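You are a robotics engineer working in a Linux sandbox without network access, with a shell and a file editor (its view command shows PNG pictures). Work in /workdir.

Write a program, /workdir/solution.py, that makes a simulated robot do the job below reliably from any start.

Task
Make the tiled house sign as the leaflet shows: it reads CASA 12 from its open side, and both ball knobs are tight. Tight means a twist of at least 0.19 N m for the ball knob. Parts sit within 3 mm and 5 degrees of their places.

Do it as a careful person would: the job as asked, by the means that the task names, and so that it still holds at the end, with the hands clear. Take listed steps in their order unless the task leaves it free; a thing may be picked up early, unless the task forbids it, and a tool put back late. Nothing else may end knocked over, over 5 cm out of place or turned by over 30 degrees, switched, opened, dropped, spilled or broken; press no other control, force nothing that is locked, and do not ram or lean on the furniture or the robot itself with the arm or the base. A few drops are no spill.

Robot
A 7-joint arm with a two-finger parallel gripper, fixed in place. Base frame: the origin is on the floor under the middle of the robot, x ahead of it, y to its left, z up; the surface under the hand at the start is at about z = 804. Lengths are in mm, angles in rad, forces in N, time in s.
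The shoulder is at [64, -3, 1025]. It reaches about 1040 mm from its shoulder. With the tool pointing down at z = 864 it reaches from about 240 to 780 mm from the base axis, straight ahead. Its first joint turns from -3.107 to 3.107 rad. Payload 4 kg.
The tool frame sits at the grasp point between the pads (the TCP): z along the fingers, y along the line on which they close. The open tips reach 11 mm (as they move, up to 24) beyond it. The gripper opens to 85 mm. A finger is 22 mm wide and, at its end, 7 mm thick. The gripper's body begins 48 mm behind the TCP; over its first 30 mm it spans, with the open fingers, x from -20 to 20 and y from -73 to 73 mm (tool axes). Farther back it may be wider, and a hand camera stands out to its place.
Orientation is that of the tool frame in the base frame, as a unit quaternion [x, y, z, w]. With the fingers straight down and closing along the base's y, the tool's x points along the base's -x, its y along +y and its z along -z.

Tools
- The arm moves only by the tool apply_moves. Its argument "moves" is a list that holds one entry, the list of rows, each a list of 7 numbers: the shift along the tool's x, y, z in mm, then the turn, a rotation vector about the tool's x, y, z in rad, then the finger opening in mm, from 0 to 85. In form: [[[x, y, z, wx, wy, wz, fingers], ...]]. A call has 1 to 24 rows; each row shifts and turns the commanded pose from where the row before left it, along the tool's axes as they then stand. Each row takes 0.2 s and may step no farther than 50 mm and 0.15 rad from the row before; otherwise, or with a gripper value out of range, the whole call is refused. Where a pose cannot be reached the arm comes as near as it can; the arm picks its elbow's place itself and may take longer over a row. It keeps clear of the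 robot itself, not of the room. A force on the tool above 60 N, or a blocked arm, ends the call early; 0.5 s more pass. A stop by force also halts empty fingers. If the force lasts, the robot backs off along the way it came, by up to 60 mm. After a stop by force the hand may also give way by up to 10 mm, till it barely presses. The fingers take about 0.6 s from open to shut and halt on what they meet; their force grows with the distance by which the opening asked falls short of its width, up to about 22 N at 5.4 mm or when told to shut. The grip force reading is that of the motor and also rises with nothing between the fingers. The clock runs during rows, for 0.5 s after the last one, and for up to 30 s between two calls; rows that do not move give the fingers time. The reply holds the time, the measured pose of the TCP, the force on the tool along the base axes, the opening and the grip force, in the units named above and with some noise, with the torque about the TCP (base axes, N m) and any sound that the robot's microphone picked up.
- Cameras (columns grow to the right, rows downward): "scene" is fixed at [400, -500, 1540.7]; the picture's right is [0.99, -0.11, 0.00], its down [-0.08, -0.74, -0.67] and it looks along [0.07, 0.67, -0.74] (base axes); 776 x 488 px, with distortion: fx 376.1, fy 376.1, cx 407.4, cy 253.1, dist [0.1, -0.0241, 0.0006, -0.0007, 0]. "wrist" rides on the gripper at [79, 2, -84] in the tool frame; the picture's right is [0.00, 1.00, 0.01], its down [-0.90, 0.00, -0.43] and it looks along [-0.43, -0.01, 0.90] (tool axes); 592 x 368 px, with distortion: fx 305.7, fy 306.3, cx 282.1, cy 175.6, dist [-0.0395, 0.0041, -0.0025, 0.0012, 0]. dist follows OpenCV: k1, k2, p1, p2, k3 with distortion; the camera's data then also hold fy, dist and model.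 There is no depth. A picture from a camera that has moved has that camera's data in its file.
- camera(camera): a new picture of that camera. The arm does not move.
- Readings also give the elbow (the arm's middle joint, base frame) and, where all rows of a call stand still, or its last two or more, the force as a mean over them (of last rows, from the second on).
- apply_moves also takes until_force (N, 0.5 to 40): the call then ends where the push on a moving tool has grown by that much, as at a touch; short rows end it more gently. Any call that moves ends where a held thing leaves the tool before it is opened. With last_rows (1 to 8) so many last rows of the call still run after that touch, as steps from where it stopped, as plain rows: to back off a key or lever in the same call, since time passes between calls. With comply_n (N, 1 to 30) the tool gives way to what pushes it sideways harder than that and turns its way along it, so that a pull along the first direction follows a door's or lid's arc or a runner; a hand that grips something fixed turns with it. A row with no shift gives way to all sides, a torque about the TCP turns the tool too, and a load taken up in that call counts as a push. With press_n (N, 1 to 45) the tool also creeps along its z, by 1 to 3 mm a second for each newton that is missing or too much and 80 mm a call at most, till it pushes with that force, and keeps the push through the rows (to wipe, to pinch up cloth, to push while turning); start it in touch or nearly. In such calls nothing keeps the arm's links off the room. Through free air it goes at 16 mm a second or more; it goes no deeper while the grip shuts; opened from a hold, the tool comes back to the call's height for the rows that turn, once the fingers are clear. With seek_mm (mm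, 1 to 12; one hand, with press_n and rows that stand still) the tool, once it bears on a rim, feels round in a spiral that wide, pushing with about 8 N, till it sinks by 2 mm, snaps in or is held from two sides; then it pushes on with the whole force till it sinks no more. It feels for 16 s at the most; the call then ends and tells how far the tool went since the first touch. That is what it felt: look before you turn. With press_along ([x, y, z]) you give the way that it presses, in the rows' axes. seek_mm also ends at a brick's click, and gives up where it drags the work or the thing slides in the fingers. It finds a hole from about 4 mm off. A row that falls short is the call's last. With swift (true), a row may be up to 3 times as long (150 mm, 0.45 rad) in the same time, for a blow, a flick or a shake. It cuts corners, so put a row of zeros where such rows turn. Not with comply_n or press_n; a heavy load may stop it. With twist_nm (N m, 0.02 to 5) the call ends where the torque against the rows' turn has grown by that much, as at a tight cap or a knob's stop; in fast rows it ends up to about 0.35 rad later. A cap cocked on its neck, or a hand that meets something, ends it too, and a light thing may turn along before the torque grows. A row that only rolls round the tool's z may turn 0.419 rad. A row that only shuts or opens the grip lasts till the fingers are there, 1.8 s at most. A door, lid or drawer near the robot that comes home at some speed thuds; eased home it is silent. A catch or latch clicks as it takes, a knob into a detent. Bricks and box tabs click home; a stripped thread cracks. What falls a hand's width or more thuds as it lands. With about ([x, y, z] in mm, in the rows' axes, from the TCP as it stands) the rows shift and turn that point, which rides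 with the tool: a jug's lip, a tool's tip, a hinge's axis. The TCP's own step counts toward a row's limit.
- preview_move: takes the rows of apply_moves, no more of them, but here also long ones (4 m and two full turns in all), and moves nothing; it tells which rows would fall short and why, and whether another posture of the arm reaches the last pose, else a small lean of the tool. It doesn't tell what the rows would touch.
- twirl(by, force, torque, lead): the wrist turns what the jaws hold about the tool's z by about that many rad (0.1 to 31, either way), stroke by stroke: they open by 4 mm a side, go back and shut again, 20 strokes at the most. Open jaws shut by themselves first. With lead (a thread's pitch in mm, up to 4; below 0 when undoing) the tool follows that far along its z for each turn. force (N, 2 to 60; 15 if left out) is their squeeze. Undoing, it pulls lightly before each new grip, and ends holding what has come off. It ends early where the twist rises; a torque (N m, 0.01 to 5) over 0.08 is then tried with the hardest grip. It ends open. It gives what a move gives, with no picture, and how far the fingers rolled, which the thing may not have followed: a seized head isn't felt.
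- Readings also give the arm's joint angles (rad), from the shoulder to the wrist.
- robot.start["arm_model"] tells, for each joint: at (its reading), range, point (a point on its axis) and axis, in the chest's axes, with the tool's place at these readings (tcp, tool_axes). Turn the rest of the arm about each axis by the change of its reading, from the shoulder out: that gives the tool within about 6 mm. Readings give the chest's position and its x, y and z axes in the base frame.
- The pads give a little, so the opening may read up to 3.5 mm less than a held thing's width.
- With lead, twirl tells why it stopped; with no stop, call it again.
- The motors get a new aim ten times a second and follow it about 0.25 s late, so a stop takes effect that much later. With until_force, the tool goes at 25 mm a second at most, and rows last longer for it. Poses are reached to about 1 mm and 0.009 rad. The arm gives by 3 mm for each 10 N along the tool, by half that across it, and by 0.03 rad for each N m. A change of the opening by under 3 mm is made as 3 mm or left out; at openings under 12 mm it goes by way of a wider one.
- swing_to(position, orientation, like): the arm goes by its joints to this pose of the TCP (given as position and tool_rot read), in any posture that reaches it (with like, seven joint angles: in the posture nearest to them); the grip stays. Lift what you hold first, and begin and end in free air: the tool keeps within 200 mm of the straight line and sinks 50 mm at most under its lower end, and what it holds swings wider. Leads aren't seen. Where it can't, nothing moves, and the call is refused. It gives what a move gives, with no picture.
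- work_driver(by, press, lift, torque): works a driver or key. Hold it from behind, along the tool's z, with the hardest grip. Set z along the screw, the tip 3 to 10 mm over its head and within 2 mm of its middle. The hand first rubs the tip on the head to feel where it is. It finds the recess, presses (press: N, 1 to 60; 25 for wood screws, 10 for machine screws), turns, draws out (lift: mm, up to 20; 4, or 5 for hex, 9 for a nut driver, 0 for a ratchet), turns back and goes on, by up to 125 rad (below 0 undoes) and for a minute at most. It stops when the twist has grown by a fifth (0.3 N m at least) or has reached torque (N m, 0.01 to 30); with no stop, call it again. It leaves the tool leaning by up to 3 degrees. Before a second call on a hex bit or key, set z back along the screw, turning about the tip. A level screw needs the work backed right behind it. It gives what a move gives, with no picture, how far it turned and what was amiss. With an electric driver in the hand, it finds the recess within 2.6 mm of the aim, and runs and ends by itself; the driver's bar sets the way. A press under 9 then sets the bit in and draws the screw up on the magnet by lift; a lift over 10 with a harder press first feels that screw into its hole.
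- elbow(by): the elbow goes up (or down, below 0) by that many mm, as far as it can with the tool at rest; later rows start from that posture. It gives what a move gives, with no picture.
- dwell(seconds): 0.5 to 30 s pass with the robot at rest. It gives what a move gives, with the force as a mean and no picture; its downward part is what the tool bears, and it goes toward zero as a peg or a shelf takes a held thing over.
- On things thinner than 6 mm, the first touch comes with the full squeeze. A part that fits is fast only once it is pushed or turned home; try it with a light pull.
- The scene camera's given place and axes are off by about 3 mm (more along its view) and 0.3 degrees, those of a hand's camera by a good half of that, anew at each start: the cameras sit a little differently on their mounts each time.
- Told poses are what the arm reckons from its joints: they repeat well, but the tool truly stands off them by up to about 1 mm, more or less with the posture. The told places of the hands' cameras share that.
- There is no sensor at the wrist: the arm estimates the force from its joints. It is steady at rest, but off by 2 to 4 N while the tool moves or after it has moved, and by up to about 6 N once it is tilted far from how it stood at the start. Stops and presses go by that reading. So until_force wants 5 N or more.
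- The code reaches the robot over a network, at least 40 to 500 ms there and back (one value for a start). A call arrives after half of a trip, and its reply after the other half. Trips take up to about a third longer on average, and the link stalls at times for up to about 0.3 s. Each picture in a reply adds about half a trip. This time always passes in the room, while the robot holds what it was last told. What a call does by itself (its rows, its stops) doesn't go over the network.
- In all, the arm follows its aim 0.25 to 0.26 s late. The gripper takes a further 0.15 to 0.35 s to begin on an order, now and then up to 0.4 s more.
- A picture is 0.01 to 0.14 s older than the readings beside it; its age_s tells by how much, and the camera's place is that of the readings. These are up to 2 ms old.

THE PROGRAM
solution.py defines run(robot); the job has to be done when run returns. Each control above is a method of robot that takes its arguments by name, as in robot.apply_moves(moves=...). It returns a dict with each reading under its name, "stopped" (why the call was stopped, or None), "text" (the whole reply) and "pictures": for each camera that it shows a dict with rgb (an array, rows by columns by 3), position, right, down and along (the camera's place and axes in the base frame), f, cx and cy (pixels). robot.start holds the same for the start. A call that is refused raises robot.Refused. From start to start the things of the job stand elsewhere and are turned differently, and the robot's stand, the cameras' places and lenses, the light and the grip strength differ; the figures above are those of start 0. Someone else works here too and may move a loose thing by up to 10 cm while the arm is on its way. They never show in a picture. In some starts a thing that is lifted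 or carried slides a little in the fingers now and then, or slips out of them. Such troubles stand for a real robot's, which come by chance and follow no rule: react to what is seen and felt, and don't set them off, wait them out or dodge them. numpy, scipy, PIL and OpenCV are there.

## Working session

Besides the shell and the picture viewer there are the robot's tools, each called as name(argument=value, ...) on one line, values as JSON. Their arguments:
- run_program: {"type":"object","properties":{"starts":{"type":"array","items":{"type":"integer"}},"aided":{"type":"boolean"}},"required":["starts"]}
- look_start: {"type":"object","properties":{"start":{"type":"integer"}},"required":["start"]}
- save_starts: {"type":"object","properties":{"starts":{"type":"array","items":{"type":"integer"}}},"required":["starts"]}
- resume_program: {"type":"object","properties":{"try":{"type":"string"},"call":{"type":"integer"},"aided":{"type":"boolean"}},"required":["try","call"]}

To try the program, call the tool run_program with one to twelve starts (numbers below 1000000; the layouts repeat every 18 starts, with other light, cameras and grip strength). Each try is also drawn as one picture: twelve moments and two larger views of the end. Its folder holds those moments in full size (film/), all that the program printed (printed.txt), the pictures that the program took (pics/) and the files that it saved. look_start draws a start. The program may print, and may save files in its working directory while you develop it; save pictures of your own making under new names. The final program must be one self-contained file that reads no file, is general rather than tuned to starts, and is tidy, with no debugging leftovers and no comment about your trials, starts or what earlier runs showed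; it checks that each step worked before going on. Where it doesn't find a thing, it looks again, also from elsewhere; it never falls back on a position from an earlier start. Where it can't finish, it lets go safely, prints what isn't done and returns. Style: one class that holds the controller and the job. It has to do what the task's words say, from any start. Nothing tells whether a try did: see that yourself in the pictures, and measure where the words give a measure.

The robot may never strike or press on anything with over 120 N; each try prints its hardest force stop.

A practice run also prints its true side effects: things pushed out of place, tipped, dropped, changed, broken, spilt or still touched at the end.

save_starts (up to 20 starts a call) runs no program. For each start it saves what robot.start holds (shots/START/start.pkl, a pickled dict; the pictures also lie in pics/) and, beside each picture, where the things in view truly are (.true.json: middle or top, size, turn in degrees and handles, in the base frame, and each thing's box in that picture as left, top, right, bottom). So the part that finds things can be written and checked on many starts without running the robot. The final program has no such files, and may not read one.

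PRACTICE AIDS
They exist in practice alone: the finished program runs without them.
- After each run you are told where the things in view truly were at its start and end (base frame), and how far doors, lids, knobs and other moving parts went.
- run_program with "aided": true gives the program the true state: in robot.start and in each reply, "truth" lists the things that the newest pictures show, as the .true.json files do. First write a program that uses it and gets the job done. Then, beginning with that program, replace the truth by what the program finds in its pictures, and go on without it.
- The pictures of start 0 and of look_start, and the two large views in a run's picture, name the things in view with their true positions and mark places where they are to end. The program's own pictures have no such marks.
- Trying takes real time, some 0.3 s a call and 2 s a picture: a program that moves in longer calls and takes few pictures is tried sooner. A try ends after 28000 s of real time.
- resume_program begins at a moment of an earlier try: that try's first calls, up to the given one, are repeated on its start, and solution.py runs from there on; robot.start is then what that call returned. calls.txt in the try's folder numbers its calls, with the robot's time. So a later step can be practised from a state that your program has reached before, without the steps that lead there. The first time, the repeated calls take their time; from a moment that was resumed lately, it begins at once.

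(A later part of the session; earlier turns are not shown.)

```bash
cd /workdir && cat src/0_head.py src/1_geometry.py src/2_shapes.py
```

```text
"""Assembles the tiled house sign: nine tiles, two pillars, the top rail and two ball knobs.

Lengths are in mm and angles in rad unless a name or comment says degrees.  A pose is a
4 x 4 matrix.  Everything is measured with the wrist camera against models of the parts.
"""
import itertools
from collections import Counter
from contextlib import suppress
from types import SimpleNamespace as Record

import cv2
import numpy as np
from scipy import ndimage
from scipy.spatial import cKDTree
from scipy.spatial.transform import Rotation

# ---------------------------------------------------------------------------- geometry

EX, EY, EZ = np.eye(3)


def norm(v):
    return np.linalg.norm(v, axis=-1)


def unit(v):
    v = np.asarray(v, float)
    return v / np.maximum(norm(v), 1e-9)[..., None]


def rot(vector):
    return Rotation.from_rotvec(vector).as_matrix()


def rotvec(matrix):
    return Rotation.from_matrix(matrix).as_rotvec()


def pose(place=(0, 0, 0), axes=np.eye(3)):
    """Builds one pose, or a stack of them."""
    place, axes = np.asarray(place, float), np.asarray(axes, float)
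    out = np.zeros(np.broadcast_shapes(place.shape[:-1], axes.shape[:-2]) + (4, 4))
    out[..., :3, :3], out[..., :3, 3], out[..., 3, 3] = axes, place, 1
    return out


def inverse(at):
    return np.linalg.inv(at)


def apply(at, points):
    """Takes points from a pose's own axes to the axes it is given in."""
    points = np.asarray(points, float)
    place = at[..., :3, 3] if points.ndim == 1 or at.ndim == 2 else at[..., None, :3, 3]
    return points @ np.swapaxes(at[..., :3, :3], -1, -2) + place


def shifted(at, by):
    return pose(at[..., :3, 3] + by, at[..., :3, :3])


def raised(at, height):
    """The same pose, no lower than the given height."""
    return shifted(at, np.maximum(height - at[..., 2, 3], 0)[..., None] * EZ)


def yaw_of(direction):
    return np.arctan2(direction[..., 1], direction[..., 0])


def tilt_of(at):
    """The angle between a pose's z and the vertical line."""
    return np.arccos(np.minimum(np.abs(at[..., 2, 2]), 1))


def spun(at, count):
    """A pose turned to evenly spaced headings about its own z."""
    return at @ pose(axes=rot(np.outer(np.arange(count) * 2 * np.pi / count, EZ)))


def pointing(heading, pitch=0.0, roll=0.0):
    """Tool axes, fingers down, with the camera looking along the heading (all in degrees).

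    A positive pitch swings the fingers toward the heading and so lowers the camera.
    """
    angles = np.stack(np.broadcast_arrays(heading, -np.asarray(pitch), roll), -1)
    return Rotation.from_euler("ZYX", angles, degrees=True).as_matrix() @ np.diag([-1.0, 1, -1])


def combos(*choices):
    """Every combination of the choices, one array for each."""
    return np.array(list(itertools.product(*choices)), float).T


def tip_reach(gap):
    """How far the finger tips stand beyond the TCP at an opening."""
    return np.sqrt(57.15 ** 2 - (gap / 2 - 5) ** 2) - 32.85


def split_turn(axes):
    """Splits tool axes into a heading and the lean of the fingers from straight down."""
    fingers = axes[:, 2]
    hinge = np.cross(-EZ, fingers)
    lean = unit(hinge) * np.arctan2(norm(hinge), -fingers[2])
    return yaw_of(-rot(-lean) @ axes[:, 0]), lean


def path_between(start, end, step, turn, laps=0):
    """Evenly spaced poses from start to end; laps adds whole turns about the vertical."""
    (head0, lean0), (head1, lean1) = split_turn(start[:3, :3]), split_turn(end[:3, :3])
    sweep = (head1 - head0 + np.pi) % (2 * np.pi) - np.pi + 2 * np.pi * laps
    shift = end[:3, 3] - start[:3, 3]
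    count = int(np.ceil(max(1, norm(shift) / step, (abs(sweep) + norm(lean1 - lean0)) / turn)))
    part = np.linspace(0, 1, count + 1)
    axes = rot(lean0 + np.outer(part, lean1 - lean0)) @ pointing(np.degrees(head0 + part * sweep))
    return pose(start[:3, 3] + np.outer(part, shift), axes)


def measure_arm(start):
    """The shoulder's place and the link lengths, from the robot's own arm model."""
    model = start["arm_model"]
    point, axis = np.array(model["point"]), unit(model["axis"])
    chest = np.array(start["chest position"])
    return Record(shoulder=chest + [point[0, 0], point[0, 1], point[1, 2]],
                  upper=abs((point[3] - point[1]) @ axis[2]),
                  fore=abs((point[5] - point[3]) @ axis[4]),
                  hand=norm(model["tcp"] - point[5]))


def posture(arm, tools):
    """Rough elbow-up joint angles for tool poses."""
    fingers = tools[..., :3, 2]
    wrist = tools[..., :3, 3] - arm.hand * fingers - arm.shoulder
    q1 = yaw_of(wrist)
    bend = (norm(wrist) ** 2 - arm.upper ** 2 - arm.fore ** 2) / (2 * arm.upper * arm.fore)
    q4 = np.arccos(np.clip(bend, -1, 1))
    q2 = (np.arctan2(norm(wrist[..., :2]), wrist[..., 2])
          - np.arctan2(arm.fore * np.sin(q4), arm.upper + arm.fore * np.cos(q4)))
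    slope = q2 + q4
    fore = np.stack([np.sin(slope) * np.cos(q1), np.sin(slope) * np.sin(q1), np.cos(slope)], -1)
    side = np.stack([-np.sin(q1), np.cos(q1), 0 * q1], -1)
    hinge = unit(np.cross(fore, fingers))
    q5 = np.arctan2((np.cross(hinge, side) * fore).sum(-1), (hinge * side).sum(-1))
    q6 = np.arccos(np.clip((fore * fingers).sum(-1), -1, 1))
    q7 = np.arctan2((hinge * tools[..., :3, 0]).sum(-1), -(hinge * tools[..., :3, 1]).sum(-1))
    return np.stack([q1, q2, 0 * q1, q4, q5, q6, q7], -1)


def slack(arm, tools):
    """The angle that each joint has left to its end or to being stretched; below 0 is out of reach."""
    q = posture(arm, tools)
    low = np.array([-2.5, -1.0, -3.0, 0.15, -2.6, 0.15, -2.9])
    high = np.array([2.5, 2.0, 3.0, 2.45, 2.6, 1.98, 2.9])
    return np.minimum(q - low, high - q)


# ------------------------------------------------------------------------------ shapes
# A shape is a set of edge samples and a set of solids.  An edge sample is a row of point,
# tangent, the normals of the two faces that meet there, and a radius for round bodies.
# A solid is a row of centre, half sizes, the rounding of its plan and its rounding all over.

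NONE = np.zeros(3)


def edge(start, end, step, first=NONE, second=NONE, radius=0.0):
    start, end = np.asarray(start, float), np.asarray(end, float)
    count = max(2, round(min(norm(end - start), 4 * norm(end - start) ** 0.6) / step))
    points = start + np.outer((np.arange(count) + 0.75) / (count + 0.5), end - start)
    tangent = unit(end - start) if np.array_equal(first, second) else np.cross(first, second)
    return [[*point, *tangent, *first, *second, radius] for point in points]


def box(low, high, step=5.0):
    centre, half = np.add(low, high) / 2, np.abs(np.subtract(high, low)) / 2
    edges = []
    for axis, one, other in itertools.product(range(3), (-1, 1), (-1, 1)):
        along, first, second = np.roll(np.eye(3), -axis, 0) * [[1], [one], [other]]
        middle = centre + half * (first + second)
        edges += edge(middle - half * along, middle + half * along, step, first, second)
    return edges, [[*centre, *half, 0, 0]]


def wire(points, radius, step=4.0):
    return [row for start, end in zip(points, points[1:]) for side in (-1, 1)
            for row in edge(start, end, step, radius=side * radius)], []


def rim(centre, radius, face, count=10):
    """The edge of a round face; a radius below 0 makes it the edge of a hole."""
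    spokes = rot(np.outer(np.arange(count) * 2 * np.pi / count, EZ)) @ EX
    return [[*(centre + radius * out), *np.cross(face, out), *face, *out, 0] for out in spokes], []


def cylinder(x, low, high, radius):
    foot, top = np.array([x, 0, low]), np.array([x, 0, high])
    edges = wire([foot, top], radius)[0] + rim(foot, radius, -EZ)[0] + rim(top, radius, EZ)[0]
    return edges, [[x, 0, (low + high) / 2, 0, 0, (high - low) / 2, radius, 0]]


def ball(centre, radius):
    heights, angles = np.linspace(-0.98, 0.98, 36), 2.4 * np.arange(36)
    tangents = np.c_[np.sqrt(1 - heights ** 2)[:, None] * np.c_[np.cos(angles), np.sin(angles)], heights]
    return [[*centre, *way, *NONE, *NONE, radius] for way in tangents], [[*centre, *NONE, 0, radius]]


def shape(*pieces, **traits):
    edges, solids = (np.array(sum(rows, [])) for rows in zip(*pieces))
    reach = solids[:, 3:6] + solids[:, 6:7] * [1, 1, 0] + solids[:, 7:]
    corners = solids[:, None, :3] + reach[:, None] * combos(*[(-1, 1)] * 3).T
    low, high = corners.min((0, 1)), corners.max((0, 1))
    return Record(edges=edges, solids=solids, corners=corners, half=(high - low) / 2,
                  **{"middle": (low + high) / 2, "colour": None, "perches": [pose()], **traits})


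def middle_of(part):
    return apply(part.at, part.shape.middle)


def distance(body, points):
    """How far points, given in a shape's axes, lie outside of it."""
    least = np.inf
    for *centre, x, y, z, plan, over in body.solids:
        out = np.abs(points - centre) - [x, y, z]
        side = norm(np.maximum(out[..., :2], 0)) + np.minimum(out[..., :2].max(-1), 0) - plan
        outside = np.hypot(np.maximum(side, 0), np.maximum(out[..., 2], 0))
        least = np.minimum(least, outside + np.minimum(np.maximum(side, out[..., 2]), 0) - over)
    return least


def lowest(body, at):
    """The height of a shape's lowest point, leaving out the ends of a long one."""
    up, edges = at[..., 2, :3], body.edges[np.abs(body.edges[:, 0]) < 50]
    bulge = np.abs(edges[:, 12]) * np.sqrt(np.maximum(1 - (up @ edges[:, 3:6].T) ** 2, 0))
    return at[..., 2, 3] + (up @ edges[:, :3].T - bulge).min(-1)


def hand_shape(gap):
    """The fingers, the gripper's body, the wrist and the camera, in the tool's axes."""
    tip, inner = tip_reach(gap), gap / 2
    steps = [(11, 7.5, 0, 38), (8, 13.5, 7, 45), (18, 16, 40, 60), (14, 31, 46, 60)]
    fingers = [box((-x, side * inner, tip - far), (x, side * (inner + y), tip - near), 99)
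               for x, y, near, far in steps for side in (-1, 1)]
    wide = max(inner + 32, 62)
    return shape(*fingers, box((-20, -wide, -95), (20, wide, tip - 60), 99),
                 box((-38, -45, -140), (38, 45, -62), 99), box((-48, -48, -330), (48, 48, -140), 99),
                 box((30, -30, -135), (112, 30, -72), 99))


def clearance(hand, tools, things):
    """The least distance between the hand, at any of some poses, and some things."""
    least = np.inf
    for thing in things:
        relative = inverse(tools) @ thing.at
        edges = thing.shape.edges
        least = min(least, (distance(hand, apply(relative, edges[:, :3])) - np.abs(edges[:, 12])).min(),
                    distance(thing.shape, apply(inverse(relative), hand.corners.reshape(-1, 3))).min())
    return least


def cover(hold, at, tools):
    """How far inside the pads' edges a hold on a part at a pose lies once the fingers are shut."""
    on_pad = apply(inverse(tools) @ at, hold[0])
    return np.minimum(tip_reach(hold[2]) - on_pad[..., 2], 11 - np.abs(on_pad[..., 0]))


def grasps(part, hold, floor):
    """Tool poses all round a hold's closing line that cover the hold and stay above a floor."""
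    point, closing, width, firm = hold
    fingers = unit(np.cross(closing, np.cross(closing, EZ))) if closing[2] < 0.9 else EY
    base = part.at[:3, :3] @ np.column_stack([np.cross(closing, fingers), closing, fingers])
    swing, flip = np.radians(combos(np.arange(0, 360, 5), (0, 180)))
    axes = base @ rot(np.outer(swing, EY)) @ rot(np.outer(flip, EZ))
    axes = axes[axes[:, 2, 2] < -0.25]
    tools = pose(apply(part.at, point) - axes[:, :, 2] * (tip_reach(width) - (14 if firm else 6)), axes)
    bottom = apply(tools, hand_shape(width).corners.reshape(-1, 3))[..., 2].min(1)
    upward = EZ - axes[:, 2:, 1] * axes[:, :, 1]
    tools = shifted(tools, upward * (np.maximum(floor + 1 - bottom, 0) / (upward[:, 2] + 1e-6))[:, None])
    asides = np.arange(-8.0, 9)[:, None]
    tools = shifted(tools, asides[..., None] * np.cross(axes[:, :, 1], EZ))
    merits = np.minimum(cover(hold, part.at, tools), 4) - 0.1 * np.abs(asides)
    tools = tools[merits.argmax(0), np.arange(len(axes))]
    return tools[cover(hold, part.at, tools) > 1]


def tipped(*degrees, about=EX):
    return np.outer(np.radians(degrees), about)


SLOT_PITCH, SLOT_FLOOR, SLOT_MOUTH = 39.0, 6.0, 52.5
STUD_X, STUD_SHOULDER, STUD_TOP = 196.0, 88.0, 100.0
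TILE_HEIGHT, PILLAR_HEIGHT, RAIL_THICKNESS = 75.0, 76.5, 5.0
RAIL_SEAT = SLOT_FLOOR + PILLAR_HEIGHT
BALL_HEIGHT, BALL_RADIUS = 25.5, 13.0
RACK_HEIGHT, HOLDER_TOP = 8.0, 22.0

DIVIDERS = SLOT_PITCH * (np.arange(10) - 4.5)
SCROLL = np.array([(100, 0, 6), (75, 0, 8), (53, 0, 15), (37, 0, 32), (27, 0, 39), (18, 0, 39),
                   (10, 0, 33), (6.5, 0, 24), (9, 0, 16), (15, 0, 12.5), (24, 0, 14), (28, 0, 22)])

SPOKES = rot(np.outer(np.radians(np.arange(0, 180, 10)), EZ)) @ EX

# Each part's origin is the middle of its underside; the open side and the glaze face -y.
#   tint: weights of log red, green and blue that rise from the surroundings to the part
#   keyed: the axes whose direction tells poses apart    least: the lowest score of a true match
#   density: guesses per square mm in a search           tips: degrees about x at which it can rest
#   turns: how many headings are alike                   mouth: the height at which it enters
#   holds: point, closing line and width of each grip, and whether it serves for fitting the part
FRAME = shape(box((-212, -28, 0), (212, 28, SLOT_FLOOR), 3),
              (box((-176.3, 4.5, SLOT_FLOOR), (176.3, 7.5, SLOT_MOUTH), 6)[0],
               box((-179, -6.5, 0), (179, 7.5, 50))[1]),
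              *[(edge((x + side * 0.75, -3, 51), (x + side * 0.75, 3, 51), 2, EZ, side * EX), [])
                for x in DIVIDERS for side in (-1, 1)],
              *[cylinder(x, SLOT_FLOOR, STUD_TOP - 0.5, 3) for x in (-STUD_X, STUD_X)],
              tint=(-1, 0, 0), keyed=(1, 0, 0), least=0.2, density=0.05, rests=[tipped(0)])
RAIL = shape(box((-208, -10, 0), (208, 10, RAIL_THICKNESS), 2.5),
             wire(SCROLL, 1.75), wire(SCROLL * [-1, 1, 1], 1.75),
             ([], box((-40, -0.4, 5), (40, 0.4, 40))[1]),
             *[rim((x, 0, RAIL_THICKNESS), -3.75, EZ) for x in (-STUD_X, STUD_X)],
             tint=(-1, 0, 0), keyed=(1, 0, 1), least=0.25, density=0.2, rests=[tipped(0, 0, 95, -95)],
             turns=2, mouth=STUD_TOP,
             perches=[pose(EZ * (left + right) / 2, rot(EY * (left - right) / (2 * STUD_X)))
                      for left, right in itertools.product((0, STUD_TOP - RAIL_SEAT), repeat=2)],
             holds=[((0, 0, 2.5), EY, 20, True), *[((x, 9, 2.5), EZ, 5, False) for x in (-130, 130)]])
PILLAR = shape(cylinder(0, 0, PILLAR_HEIGHT, 9), rim((0, 0, PILLAR_HEIGHT), -3.75, EZ),
               tint=(-1, 0, 1), keyed=(0, 0, 1), least=0.18, density=0.05, rests=[tipped(0), tipped(90, 90, 75)],
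               turns=24, mouth=STUD_TOP, holds=[((0, 0, 62), way, 18, True) for way in SPOKES])
KNOB = shape(cylinder(0, 0, 15, 8), ball((0, 0, BALL_HEIGHT), BALL_RADIUS),
             tint=(0.5, 0.5, -1.3), keyed=(0, 0, 1), least=0.28, density=0.06, rests=[tipped(0, 80, 90)],
             turns=24, mouth=STUD_TOP, middle=BALL_HEIGHT * EZ,
             holds=[((0, 0, BALL_HEIGHT), unit(way + rise * EZ), 26, rise == 0)
                    for way in SPOKES for rise in (-0.35, 0, 0.35)] + [((0, 0, 19.25), EZ, 38.5, False)])
TILE = shape(box((-17.5, -3.5, 0), (17.5, 3.5, TILE_HEIGHT), 3),
             (edge((-16, -3.5, 71.3), (16, -3.5, 71.3), 3.5, -EY, -EY), []),
             *[(edge((17.5 * x, -1.5, z), (17.5 * x, 1.5, z), 0.75, x * EX, face), [])
               for x in (-1, 1) for z, face in ((0, -EZ), (TILE_HEIGHT, EZ))],
             tint=(0, 0, 0), keyed=(1, 0, 1), least=0.6, density=1.2,
             rests=[tipped(0), tipped(-90, -90, -105, -75, -55, -30, -130),
                    tipped(90, 90, 105, 75, 55, 30), tipped(90, -90, 180, about=EY),
                    tipped(20, -20, 40, -40, 60, -60, about=EY)], turns=1, mouth=SLOT_MOUTH,
             holds=[((0, 0, 67), EY, 7, True), ((0, 0, 12), EY, 7, False),
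                    *[((0, 0, z), EX, 35, False) for z in (58, 42)]])
TILE_ENDS = pose([NONE, TILE_HEIGHT * EZ], rot([NONE, np.pi * EY]))
TILE_STAMP = combos((-2, 0, 2), [3.5], (59, 61, 63)).T
LEAFLET = shape(box((-200, 0, 0), (200, 30, 320), 8))

# The upper four fifths of each glazed face, in cells of 2.5 mm.
DESIGNS = ["lemon", "flower", "C", "A", "S", "1", "2"]
INKS = {".": (1, 1, 1), "#": (0.36, 0.39, 0.62), "+": (0.66, 0.68, 0.8),
        "o": (0.95, 0.8, 0.35), "*": (0.72, 0.33, 0.25), "%": (0.5, 0.62, 0.45)}
GLAZE = np.log([[INKS[cell] for cell in row] for row in """
############## ############## ############## ############## ############## ############## ##############
++++++++++++++ ++++++++++++++ ++++++++++++++ ++++++++++++++ ++++++++++++++ ++++++++++++++ ++++++++++++++
.ooo..oo..ooo. .ooo..oo..ooo. .ooo..oo..ooo. .ooo..oo..ooo. .ooo..oo..ooo. .ooo..oo..ooo. .ooo..oo..ooo.
.oo...oo...oo. .oo...oo...oo. .oo...oo...oo. .oo...oo...oo. .oo...oo...oo. .oo...oo...oo. .oo...oo...oo.
.............. .............. .............. .............. .............. .............. ..............
.............. .............. .............. .............. .............. .............. ..............
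.............. .............. ......+++..... ......+....... ......++...... .............. .....++.......
..%%%%........ .............. ....+##+++#+.. ......##...... ...++++++#+... ......+#...... ..+##+###+....
..%%%%%....... .............. ...+##+...++.. .....+##+..... ..+##+..++#... .....+##...... ..+#+..+###...
........%%%%.. .............. ...##+.....+.. .....+##+..... ..+#+....+#... ....+###...... ..+#....###+..
........%%%... ......oo...... ..+##......+.. .....++#+..... ..##+.....+... .....+##...... ..++....+##+..
.............. .....o**o..... ..+##......... .....++##..... ..###......... .....+##...... ........+##+..
.....oooo..... ...********... ..##+......... ....++.##..... ..+###++...... .....+##...... ........###+..
....oooooo.... ...***oo***... ..##+......... ....++.##+.... ..+#####++.... .....+##...... ........###...
...ooooooo.... ...**oooo**... ..##+......... ....+..+#+.... ...+######+... .....+##...... .......+##+...
...oooooooo... ...**ooo***... ..##+......... ....+..+##.... ....++#####+.. .....+##...... ......+##+....
...oooooooo... ...***oo***... ..##+......... ....#++###.... .......+###+.. .....+##...... ......##+.....
...oooooooo... ...********... ..###......... ...+++++##+... .........###.. .....+##...... .....##+......
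....oooooo.... .....o**o..... ..+##......+.. ...++...##+... ..+......+##.. .....+##+..... ....+#+.......
....oooooo.... ......oo...... ...##+.....+.. ...+....+#+... ..+......+#+.. .....+##...... ...+#+........
......oo...... .............. ...+##....++.. ...+....+##... ..#+.....+#+.. .....+##+..... ..+##+++++++..
...%%%........ .............. ....+##+++++.. ..+#....+##+.. ..+#+++++#+... .....+##+..... ..##########..
..%%%%........ .............. .....++++++... ..+#+...+##+.. ..++++++++.... ....+####+.... ..+########+..
....%......... .............. .............. ..++.......... .............. ....++++++.... ..............
""".split()]).reshape(24, len(DESIGNS), 14, 3).transpose(1, 0, 2, 3)
GLAZE_POINTS = combos(73.75 - 2.5 * np.arange(24), [-3.5], 2.5 * np.arange(14) - 16.25)[::-1].T

SHAPES = {"frame": FRAME, "rail": RAIL, "pillar": PILLAR, "knob": KNOB, **dict.fromkeys(DESIGNS, TILE)}

SIGN = ["lemon", "C", "A", "S", "A", "flower", "1", "2", "lemon"]
STEPS = ([(design, (SLOT_PITCH * (k - 4), 0, SLOT_FLOOR)) for k, design in enumerate(SIGN)]
         + [("pillar", (x, 0, SLOT_FLOOR)) for x in (STUD_X, -STUD_X)]
         + [("rail", (0, 0, RAIL_SEAT))]
         + [("knob", (x, 0, RAIL_SEAT + RAIL_THICKNESS)) for x in (-STUD_X, STUD_X)])
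```

```bash
cd /workdir && cat src/3_vision.py
```

```text
# ------------------------------------------------------------------------------ vision


def camera_pose(picture):
    axes = np.transpose([picture["right"], picture["down"], picture["along"]])
    return pose(picture["position"], Rotation.from_matrix(axes).as_matrix())


def make_view(picture, tool, gap, mount):
    """A wrist picture without its distortion, with the pixels that the fingers leave free."""
    lens = np.array([[picture["f"], 0, picture["cx"]], [0, picture["fy"], picture["cy"]], [0, 0, 1]])
    rows, columns = picture["rgb"].shape[:2]
    source = cv2.initUndistortRectifyMap(lens, np.array(picture["dist"], float), None, lens,
                                         (columns, rows), cv2.CV_32FC1)
    rgb = cv2.remap(np.float32(picture["rgb"]), *source, cv2.INTER_CUBIC, None, cv2.BORDER_REPLICATE)
    rgb = cv2.GaussianBlur(rgb.clip(0, 255), (0, 0), 0.6)
    view = Record(rgb=rgb, soft=cv2.GaussianBlur(np.log(rgb + 12), (0, 0), 1.0), lens=lens,
                  at=camera_pose(picture) @ mount)
    free = cv2.remap(np.ones((rows, columns), np.uint8), *source, cv2.INTER_NEAREST)
    for corners in hand_shape(gap).corners[:8]:
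        outline = cv2.convexHull(np.int32(np.round(project(view, apply(tool, corners)))))
        cv2.fillConvexPoly(free, outline, 0)
    view.free = np.float32(cv2.erode(free, np.ones((5, 5)), borderValue=0))
    view.rough = cv2.morphologyEx(view.soft.mean(2), cv2.MORPH_GRADIENT, np.ones((5, 5)))
    return view


def project(view, points):
    seen = (points - view.at[:3, 3]) @ (view.at[:3, :3] @ view.lens.T)
    return seen[..., :2] / np.maximum(seen[..., 2:], 1.0)


def sample(image, pixels):
    """An image's values at pixels, and zeros outside of it."""
    flat = np.float32(pixels).reshape(-1, 2)
    grid = np.pad(flat, ((0, 1024 - len(flat) % 1024), (0, 0))).reshape(-1, 1024, 2)
    values = cv2.remap(image, grid, None, cv2.INTER_LINEAR).reshape(-1, *image.shape[2:])
    return values[:len(flat)].reshape(pixels.shape[:-1] + image.shape[2:])


def outline(edges, at, view):
    """Where a view shows edge samples, the way across each, and on which side the outside is."""
    eye = np.einsum("...ji,...j->...i", at[..., :3, :3], view.at[:3, 3] - at[..., :3, 3])
    rays = edges[:, :3] - eye[..., None, :]
    across, radius = unit(np.cross(edges[:, 3:6], rays)), edges[:, 12]
    first, second = (np.sign((rays * edges[:, k:k + 3]).sum(-1)) for k in (6, 9))
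    bulge = radius * (1 + 0.5 * (radius / norm(rays)) ** 2)
    return Record(points=apply(at, edges[:, :3] + bulge[..., None] * across),
                  across=across @ np.swapaxes(at[..., :3, :3], -1, -2),
                  side=np.sign(radius) + (first - second) / 2, facing=np.minimum(first, second) <= 0)


def hidden(view, points, parts, onward=False):
    """Which points have a part between them and the camera (or, with onward, behind them)."""
    rays = unit(view.at[:3, 3] - points) * (-1 if onward else 1)
    steps = np.r_[0:12:1.5, 12:160:4.0]
    covered = np.zeros(len(points), bool)
    for part in parts:
        start, way = apply(inverse(part.at), points), rays @ part.at[:3, :3]
        near = ~covered & (norm(np.cross(part.shape.middle - start, way)) < norm(part.shape.half))
        trail = start[near, None] + steps[:, None] * way[near, None]
        covered[near] = (distance(part.shape, trail) < -0.5).any(1)
    return covered


def find_edges(part, view, others, span):
    """Looks across each visible edge sample of a part for steps in colour, up to span pixels off."""
    line = outline(part.shape.edges, part.at, view)
    keep = line.facing & (sample(view.free, project(view, line.points)) > 0.99)
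    keep[keep] = ~hidden(view, line.points[keep], [part, *others])
    points, across, side = line.points[keep], line.across[keep], line.side[keep]
    side[hidden(view, points + side[:, None] * across, [part], onward=True)] = 0
    pixels = project(view, points)
    way = project(view, points + across) - pixels
    offsets = np.arange(-span - 2, span + 3.0)
    probe = pixels[:, None] + offsets[:, None] * unit(way)[:, None]
    colours = sample(view.rgb, probe)
    step = norm(colours[:, 2:] - colours[:, :-2])
    before, here, after = step[:, :-2], step[:, 1:-1], step[:, 2:]
    peak = (here > before) & (here >= after) & (sample(view.free, probe)[:, 2:-2] > 0.99)
    change = np.log(colours[:, 3:-1] + 20) - np.log(colours[:, 1:-3] + 20)
    tinge = side[:, None] * (change @ part.shape.tint)
    strength = peak * np.tanh(np.maximum(norm(change), -tinge) / 0.25) ** 2 * np.where(tinge > 0.02, 0.1, 1)
    place = offsets[2:-2] + peak * 0.5 * (after - before) / np.maximum(2 * here - before - after, 1e-3)
    return Record(points=points, slope=across * norm(way)[:, None], side=side,
                  place=place, strength=strength)


def edge_equations(found, origin, axes):
    """How each edge moves in the picture as a body shifts along and turns about the given axes."""
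    return np.c_[found.slope @ axes, np.cross(found.points - origin, found.slope) @ axes]


def solve_edges(equations, found, leeway, sofar, blurs):
    """The motion that best lays edges on their steps in colour, and how well each then lies."""
    place, strength = np.vstack([f.place for f in found]), np.vstack([f.strength for f in found])
    motion = np.zeros(len(leeway))
    for blur in blurs:
        miss = place - (equations @ motion)[:, None]
        weight = strength * np.exp(-0.5 * (miss / blur) ** 2)
        weight /= weight.sum(1, keepdims=True) + 0.12
        trust = 0.25 / blur ** 2
        normal = trust * (equations.T * weight.sum(1)) @ equations + np.diag(leeway ** -2.0)
        motion = np.linalg.solve(normal, trust * equations.T @ (weight * place).sum(1)
                                 - sofar / leeway ** 2)
    return motion, weight.sum(1)


def moved(at, motion, origin, axes):
    turn = rot(axes @ motion[3:])
    return pose(origin + axes @ motion[:3] + turn @ (at[:3, 3] - origin), turn @ at[:3, :3])


def fit(part, views, others, leeway, about=None, spans=(7, 4, 3), sofar=(0,) * 6):
    """Moves a part onto its edges in the views and returns the share of its outline that is seen.

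    The leeway is the likely shift and turn in the axes of the pose about, the part's own if left out.
    """
    about = part.at if about is None else about
    leeway, sofar = np.array(leeway, float), np.array(sofar, float)
    for span in spans:
        found = [find_edges(part, view, others, span) for view in views]
        origin, axes = apply(about, sofar[:3]), about[:3, :3]
        equations = np.vstack([edge_equations(f, origin, axes) for f in found])
        motion, held = solve_edges(equations, found, leeway, sofar, np.geomspace(span / 2, span / 5, 6))
        part.at, sofar = moved(part.at, motion, origin, axes), sofar + motion
    outer = np.concatenate([f.side for f in found]) != 0
    return held[outer].sum() / max(outer.sum(), 10)


def calibrate(parts, leeways, views):
    """Fits all parts together with the camera's seat on the hand, and returns the seat's correction."""
    leeway = np.concatenate([*leeways, [2.0] * 3, [0.003] * 3])
    sofar, mount = np.zeros(len(leeway)), np.eye(4)
    for span in (6, 4, 3, 3):
        found, blocks = [], []
        for (k, part), view in itertools.product(enumerate(parts), views):
            found.append(find_edges(part, view, parts[:k] + parts[k + 1:], span))
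            blocks.append(np.zeros((len(found[-1].points), len(leeway))))
            blocks[-1][:, 6 * k:6 * k + 6] = edge_equations(found[-1], part.at[:3, 3], part.at[:3, :3])
            blocks[-1][:, -6:] = -edge_equations(found[-1], view.at[:3, 3], view.at[:3, :3])
        motion, _ = solve_edges(np.vstack(blocks), found, leeway, sofar,
                                np.geomspace(span / 2, span / 4, 6))
        sofar += motion
        steps = pose(motion.reshape(-1, 6)[:, :3], rot(motion.reshape(-1, 6)[:, 3:]))
        for thing, step in [*zip(parts, steps), *[(view, steps[-1]) for view in views]]:
            thing.at = thing.at @ step
        mount = mount @ steps[-1]
    return mount


def tile_back(tiles, views):
    """The shape of a tile that lies face down, known by the colour of the standing tiles' bare tops."""
    tops = np.reshape([apply(tile.at, combos((-10, 0, 10), [0], [TILE_HEIGHT]).T) for tile in tiles], (-1, 3))
    colours = np.vstack([sample(view.soft, pixels)[sample(view.free, pixels) > 0.99] for view in views
                         for pixels in [project(view, tops[norm(tops - view.at[:3, 3]) < 400])]])
    return Record(**{**vars(TILE), "colour": np.median(colours, 0) if len(colours) else NONE,
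                     "tint": (5, -5.5, 0.5), "least": 0.35, "density": 0.25})


def tinted(body, view):
    """An image that is high where a view has the part's colour."""
    if body.colour is None:
        return view.soft @ np.float32(body.tint)
    red, green, blue = np.moveaxis(view.soft - np.float32(body.colour), -1, 0)
    return np.exp(-((red - green) / 0.05) ** 2 - ((blue - green) / 0.12) ** 2 - (green / 0.6) ** 2)


def contrast(body, poses, views, width, stride):
    """How well each pose's outline has the part's colour inside it and another one outside."""
    total, count = 0.0, 0.0
    edges = body.edges[np.random.default_rng(0).permutation(len(body.edges))[::stride]]
    for view in views:
        middle = apply(inverse(view.at), apply(poses, body.middle))
        shown = (np.abs(middle[:, :2]) < middle[:, 2:] * [1, 0.6] + body.half.max()).all(1)
        line = outline(edges, poses[shown], view)
        which, place = np.nonzero(line.side)
        points = line.points[which, place]
        outward = line.across[which, place] * line.side[which, place, None] * width
        image = np.dstack([tinted(body, view), view.free])
        inner, outer = (sample(image, project(view, points + way)) for way in (-outward, outward))
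        weight = (inner[:, 1] * outer[:, 1] > 0.99) * 300 / norm(points - view.at[:3, 3])
        which = np.flatnonzero(shown)[which]
        total += np.bincount(which, weight * np.tanh((inner[:, 0] - outer[:, 0]) / 0.35), len(poses))
        count += np.bincount(which, weight, len(poses))
    return total / (count + 0.15 * len(edges))


def crosswise_edges(view):
    """An image of how sharply the colour steps from row to row."""
    step = norm(np.gradient(ndimage.gaussian_filter1d(view.soft, 1.5, axis=1), axis=0))
    ridge = np.maximum(step - ndimage.gaussian_filter1d(step, 4, axis=0), 0)
    return ridge / (ndimage.maximum_filter1d(ridge, 7, axis=0) + 0.02)


def likeness(poses, views, stride=1):
    """How much the face of a tile at each pose looks like each design, in its two best views."""
    points = GLAZE_POINTS.reshape(24, 14, 3)[::stride, stride // 2::stride].reshape(-1, 3)
    blur = 0.3 * stride + 0.25
    designs = ndimage.gaussian_filter(GLAZE, (0, 1.3 * blur, blur, 0))[:, ::stride, stride // 2::stride]
    shading = np.linalg.qr(np.kron(np.vander(points[:, 2], 2), np.eye(3)))[0].astype(np.float32)

    def pattern(colours):
        colours = np.float32(colours).reshape(len(colours), len(shading))
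        colours = colours - colours @ shading @ shading.T
        return colours / np.sqrt((colours ** 2).sum(1, keepdims=True) + 0.04 ** 2 * len(shading))

    scores = np.zeros((2, len(poses), len(DESIGNS)), np.float32)
    for view in views:
        middle = apply(poses, TILE.middle)
        shown = (unit(middle - view.at[:3, 3]) * poses[:, :3, 1]).sum(1) > 0.2
        shown &= sample(view.free, project(view, middle)) > 0.5
        cameras = np.float32(view.lens @ inverse(view.at)[:3] @ poses[shown])
        seen = np.float32(np.c_[points, np.ones(len(points))]) @ np.swapaxes(cameras, 1, 2)
        score = pattern(sample(view.soft, seen[..., :2] / seen[..., 2:])) @ pattern(designs).T
        scores[:, shown] = np.sort([*scores[:, shown], score], axis=0)[1:]
    return scores[1] + 0.4 * np.maximum(scores[0] - 0.4, 0)


def resting_poses(body, area, levels, tips, count, rng):
    """Batches of random poses of a part that rests in an area, tipped by one of some rotation vectors."""
    upsets = rot(tips)
    depths = upsets[:, 2] @ body.middle - lowest(body, pose(axes=upsets))
    for left in range(count, 0, -20000):
        size = min(left, 20000)
        choice = rng.integers(len(tips), size=size)
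        axes = rot(np.outer(rng.uniform(-np.pi, np.pi, size), EZ)) @ upsets[choice]
        middles = np.c_[rng.uniform(*area, (size, 2)), rng.choice(levels, size) + depths[choice]]
        yield pose(middles - axes @ body.middle, axes)


def best_apart(body, poses, scores, count):
    """The best-scoring poses that differ from each other."""
    marks = apply(poses, body.middle + np.diag(body.half) * body.keyed) * [1, 1, 2]
    tree = cKDTree(marks.reshape(-1, 9))
    chosen, left = [], np.ones(len(poses), bool)
    for k in np.argsort(-scores):
        if left[k] and len(chosen) < count:
            chosen.append(k)
            left[tree.query_ball_point(tree.data[k], 12, p=np.inf)] = False
    return chosen


def rate(body, poses, views, spread):
    """How well a part matches the views at poses that may be off by the spread."""
    if len(poses) > 5000:
        return np.concatenate([rate(body, half, views, spread) for half in np.array_split(poses, 2)])
    if body is TILE:
        return likeness(poses, views, 2 if spread > 2.5 else 1).max(1)
    stride = max(1, len(body.edges) // (50 if spread > 2.5 else 200))
    return contrast(body, poses, views, max(1.25 * spread, 1.2), stride)


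def shaken(body, poses, spreads, lean, guesses, views, rng):
    """Poses changed at random; some go along a line of sight to the height of another guess."""
    noise = rng.normal(size=(len(poses), 6)) * spreads[:, None]
    axes, arms = poses[:, :3, :3], np.hypot(np.roll(body.half, 1), np.roll(body.half, 2))
    shift = np.einsum("nij,nj->ni", axes, noise[:, :3] * (1 + body.half / 50))
    middles = apply(poses, body.middle) + shift * [1, 1, 0.5 if lean else 0]
    axes = rot(np.einsum("nij,nj->ni", axes, noise[:, 3:] / arms) * [lean, lean, 1]) @ axes
    if body is KNOB:
        axes[2::3] = rng.choice(guesses, len(axes[2::3]))[:, :3, :3]
    jumpers = middles[1::4]
    rays = jumpers[:, None] - [view.at[:3, 3] for view in views]
    rays = rays[np.arange(len(rays)), (norm(rays) * rng.uniform(1, 2, rays.shape[:2])).argmin(1)]
    heights = apply(rng.choice(guesses, len(rays)), body.middle)[:, 2:]
    jumpers += rays * (heights - jumpers[:, 2:]) / rays[:, 2:]
    return pose(middles - axes @ body.middle, axes)


def search(body, batches, views, known, rng, lean, count):
    """Refines rough guesses at an unknown part's pose by keeping and shaking the best of them."""
    poses = guesses = np.vstack([batch[np.argsort(-rate(body, batch, views, 4))[:800]] for batch in batches])
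    for spread, kept, copies in ((4, 3000, 16), (3.5, 800, 24), (3, 250, 40), (2.5, 3 * count, 60),
                                 (2, count, 60), (1.5, count, 60), (1, count, 60), (0.7, count, 60), (0, count, 1)):
        scores = rate(body, poses, views, spread)
        for other in known:
            scores -= distance(other.shape, apply(inverse(other.at) @ poses, body.middle)) < 2
        best = best_apart(body, poses, scores, kept)
        if not spread:
            return poses[best], scores[best]
        spreads = np.tile(np.linspace(0, 1.3 * spread, copies), len(best))
        poses = shaken(body, np.repeat(poses[best], copies, axis=0), spreads, lean, guesses, views, rng)


def overlaps(part, others):
    """Whether a part would share its room with another one."""
    main = part.shape.solids[0]
    core = apply(part.at, main[:3] + np.outer([-0.6, 0, 0.6], main[3:6] * (main[3:6] > 12)))
    return any(distance(other.shape, apply(inverse(other.at), core)).min() < 1
               or other.shape is part.shape and norm(middle_of(other) - middle_of(part)) < 22
               for other in others)


def refit(part, views, others, lean, spans):
    """Fits a part that rests on something; with no lean it keeps its height and stays upright."""
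    turn = 4 / norm(part.shape.half)
    leeway = [3, 3, 3 if lean else 0.4, 0.001 + 0.1 * lean, 0.001 + 0.1 * lean, turn]
    return fit(part, views, others, leeway, pose(middle_of(part)), spans)


def sightings(part, views, others):
    """In how many views a part's middle shows, with none of some others in the same line of sight."""
    middle = middle_of(part)[None]
    return sum(sample(view.free, project(view, middle))[0] > 0.5
               and not any(hidden(view, middle, others, onward)[0] for onward in (False, True))
               for view in views)


def detect(body, kind, guesses, levels, views, known, rng, lean, count):
    """The matches of one shape that two or more views show near the guesses, the surest first."""
    loose, found = [other for other in known if hasattr(other.shape, "holds")], []
    for at, score in zip(*search(body, guesses, views, known, rng, lean, count)):
        part = Record(shape=body, at=at, home=None, misses=[], named=True, tight=False)
        if score > body.least and sightings(part, views, []) > 1 and not overlaps(part, known):
            support = refit(part, views, known, lean, (3, 3) if body is TILE else (6, 4, 3))
            part.surety = score - body.least + support - 0.15 * max(2 - sightings(part, views, loose), 0)
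            part.kind = DESIGNS[likeness(at[None], views).argmax()] if body is TILE else kind
            part.shape = SHAPES[kind]
            if part.surety > 0.63 + 0.12 * lean and np.abs(lowest(body, part.at) - 3 - levels).min() < 9:
                found.append(part)
    return sorted(found, key=lambda part: -part.surety)


def slid(part, views, pinch, rng):
    """A held part's pose after sinking and pivoting between the pads, by its edges along the closing line."""
    line = outline(part.shape.edges, part.at, views[0])
    edges = part.shape.edges[line.facing & (np.abs(line.across @ pinch[:3, 1]) < 0.65)
                             & ~hidden(views[0], line.points, [part])]
    image = np.mean([crosswise_edges(view) for view in views], 0)
    slips = np.outer(np.r_[0, rng.uniform(-25, 9, 7999)], np.eye(6)[2])
    for spread in (6, 1.5, 0.5, 0.25):
        noise = rng.normal(size=slips.shape) * [1, 0, 1, 0, 0.03, 0]
        slips += noise * spread * (np.arange(len(slips)) % 40 / 40)[:, None] ** 2
        poses = pinch @ pose(slips[:, :3], rot(slips[:, 3:])) @ inverse(pinch) @ part.at
        points = outline(edges, poses, views[0]).points
        x, z, pivot = slips[:, ::2].T
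        doubt = np.log1p(np.c_[x, np.maximum(z, 0) / 2, z / 2, pivot / 0.03] ** 2) @ [0.06, 0.03, 0.02, 0.06]
        best = np.argsort(doubt - sample(image, project(views[0], points)).sum(1) / (len(edges) + 1))[:200]
        slips = np.repeat(slips[best], 40, axis=0)
    return poses[best[0]]


def fit_in_hand(part, views, pinch, rng):
    """Moves a held part onto its pictures; the pinch's y is the closing line and its z is upward.

    A slide counts only if the rest of the outline bears it out.  The rail's ends are out of sight.
    """
    views = [Record(**{**vars(view), "at": views[-1].at}) for view in views]
    places = [part.at] if part.shape is RAIL else [slid(part, views, pinch, rng), part.at]
    trials = [Record(shape=part.shape, at=at) for at in places]
    leeway = [0.02, 0.3, 0.02, 0.01, 0.0003, 0.004]
    supports = [fit(trial, views, [], leeway, pinch, (4, 3)) for trial in trials]
    part.at = trials[0 if supports[0] > max(supports[-1] - 0.1, 0.42) else -1].at


def roughness(points, views):
    """How strong the edges are at points on a surface, in the middling one of the views that show them."""
    amounts = np.sort([np.where(sample(view.free, pixels) > 0.99, sample(view.rough, pixels), np.inf)
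                       for view in views for pixels in [project(view, points)]], axis=0)
    middling = (np.isfinite(amounts).sum(0) - 1) // 2
    return np.minimum(np.take_along_axis(amounts, middling[None], 0)[0], 1.0)


def clutter(tool, gap, bench, views):
    """How plainly the views show the edge of a rack or of a holder where the fingers would come down."""
    x, side, out = combos(np.linspace(-11, 11, 7), (-1, 1), np.linspace(1, 14, 5))
    ends = apply(tool, np.c_[x, side * (gap / 2 + out), tip_reach(gap) - 7 * (out > 8)])
    points = np.vstack([ends[ends[:, 2] < level - 1] * [1, 1, 0] + level * EZ
                        for level in (bench + RACK_HEIGHT, bench + HOLDER_TOP)])
    return roughness(points, views).max(initial=0.0)


def ribbing(at, views):
    """How plainly the side of the frame that a pose calls the open one shows its dividers."""
    along = SLOT_PITCH * (np.arange(8 * 26) / 26 - 4)
    points = apply(at, combos(along, [-6.5], np.arange(24, 46, 3)).T)
    amounts = [0.0]
    for view in views:
        rays = unit(points - view.at[:3, 3]) @ at[:3, :3]
        pixels = project(view, points)
        usable = (sample(view.free, pixels) > 0.99) & (rays[:, 1] > 0.25)
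        slots = sample(view.soft, pixels).reshape(8, 26, -1).mean(2)[usable.reshape(8, -1).all(1)]
        if len(slots) > 1:
            slopes = slots[:, 2:] - slots[:, :-2]
            amounts.append(np.sqrt(max(np.median((slopes[1:] * slopes[:-1]).mean(1)), 0)))
    return max(amounts)
```

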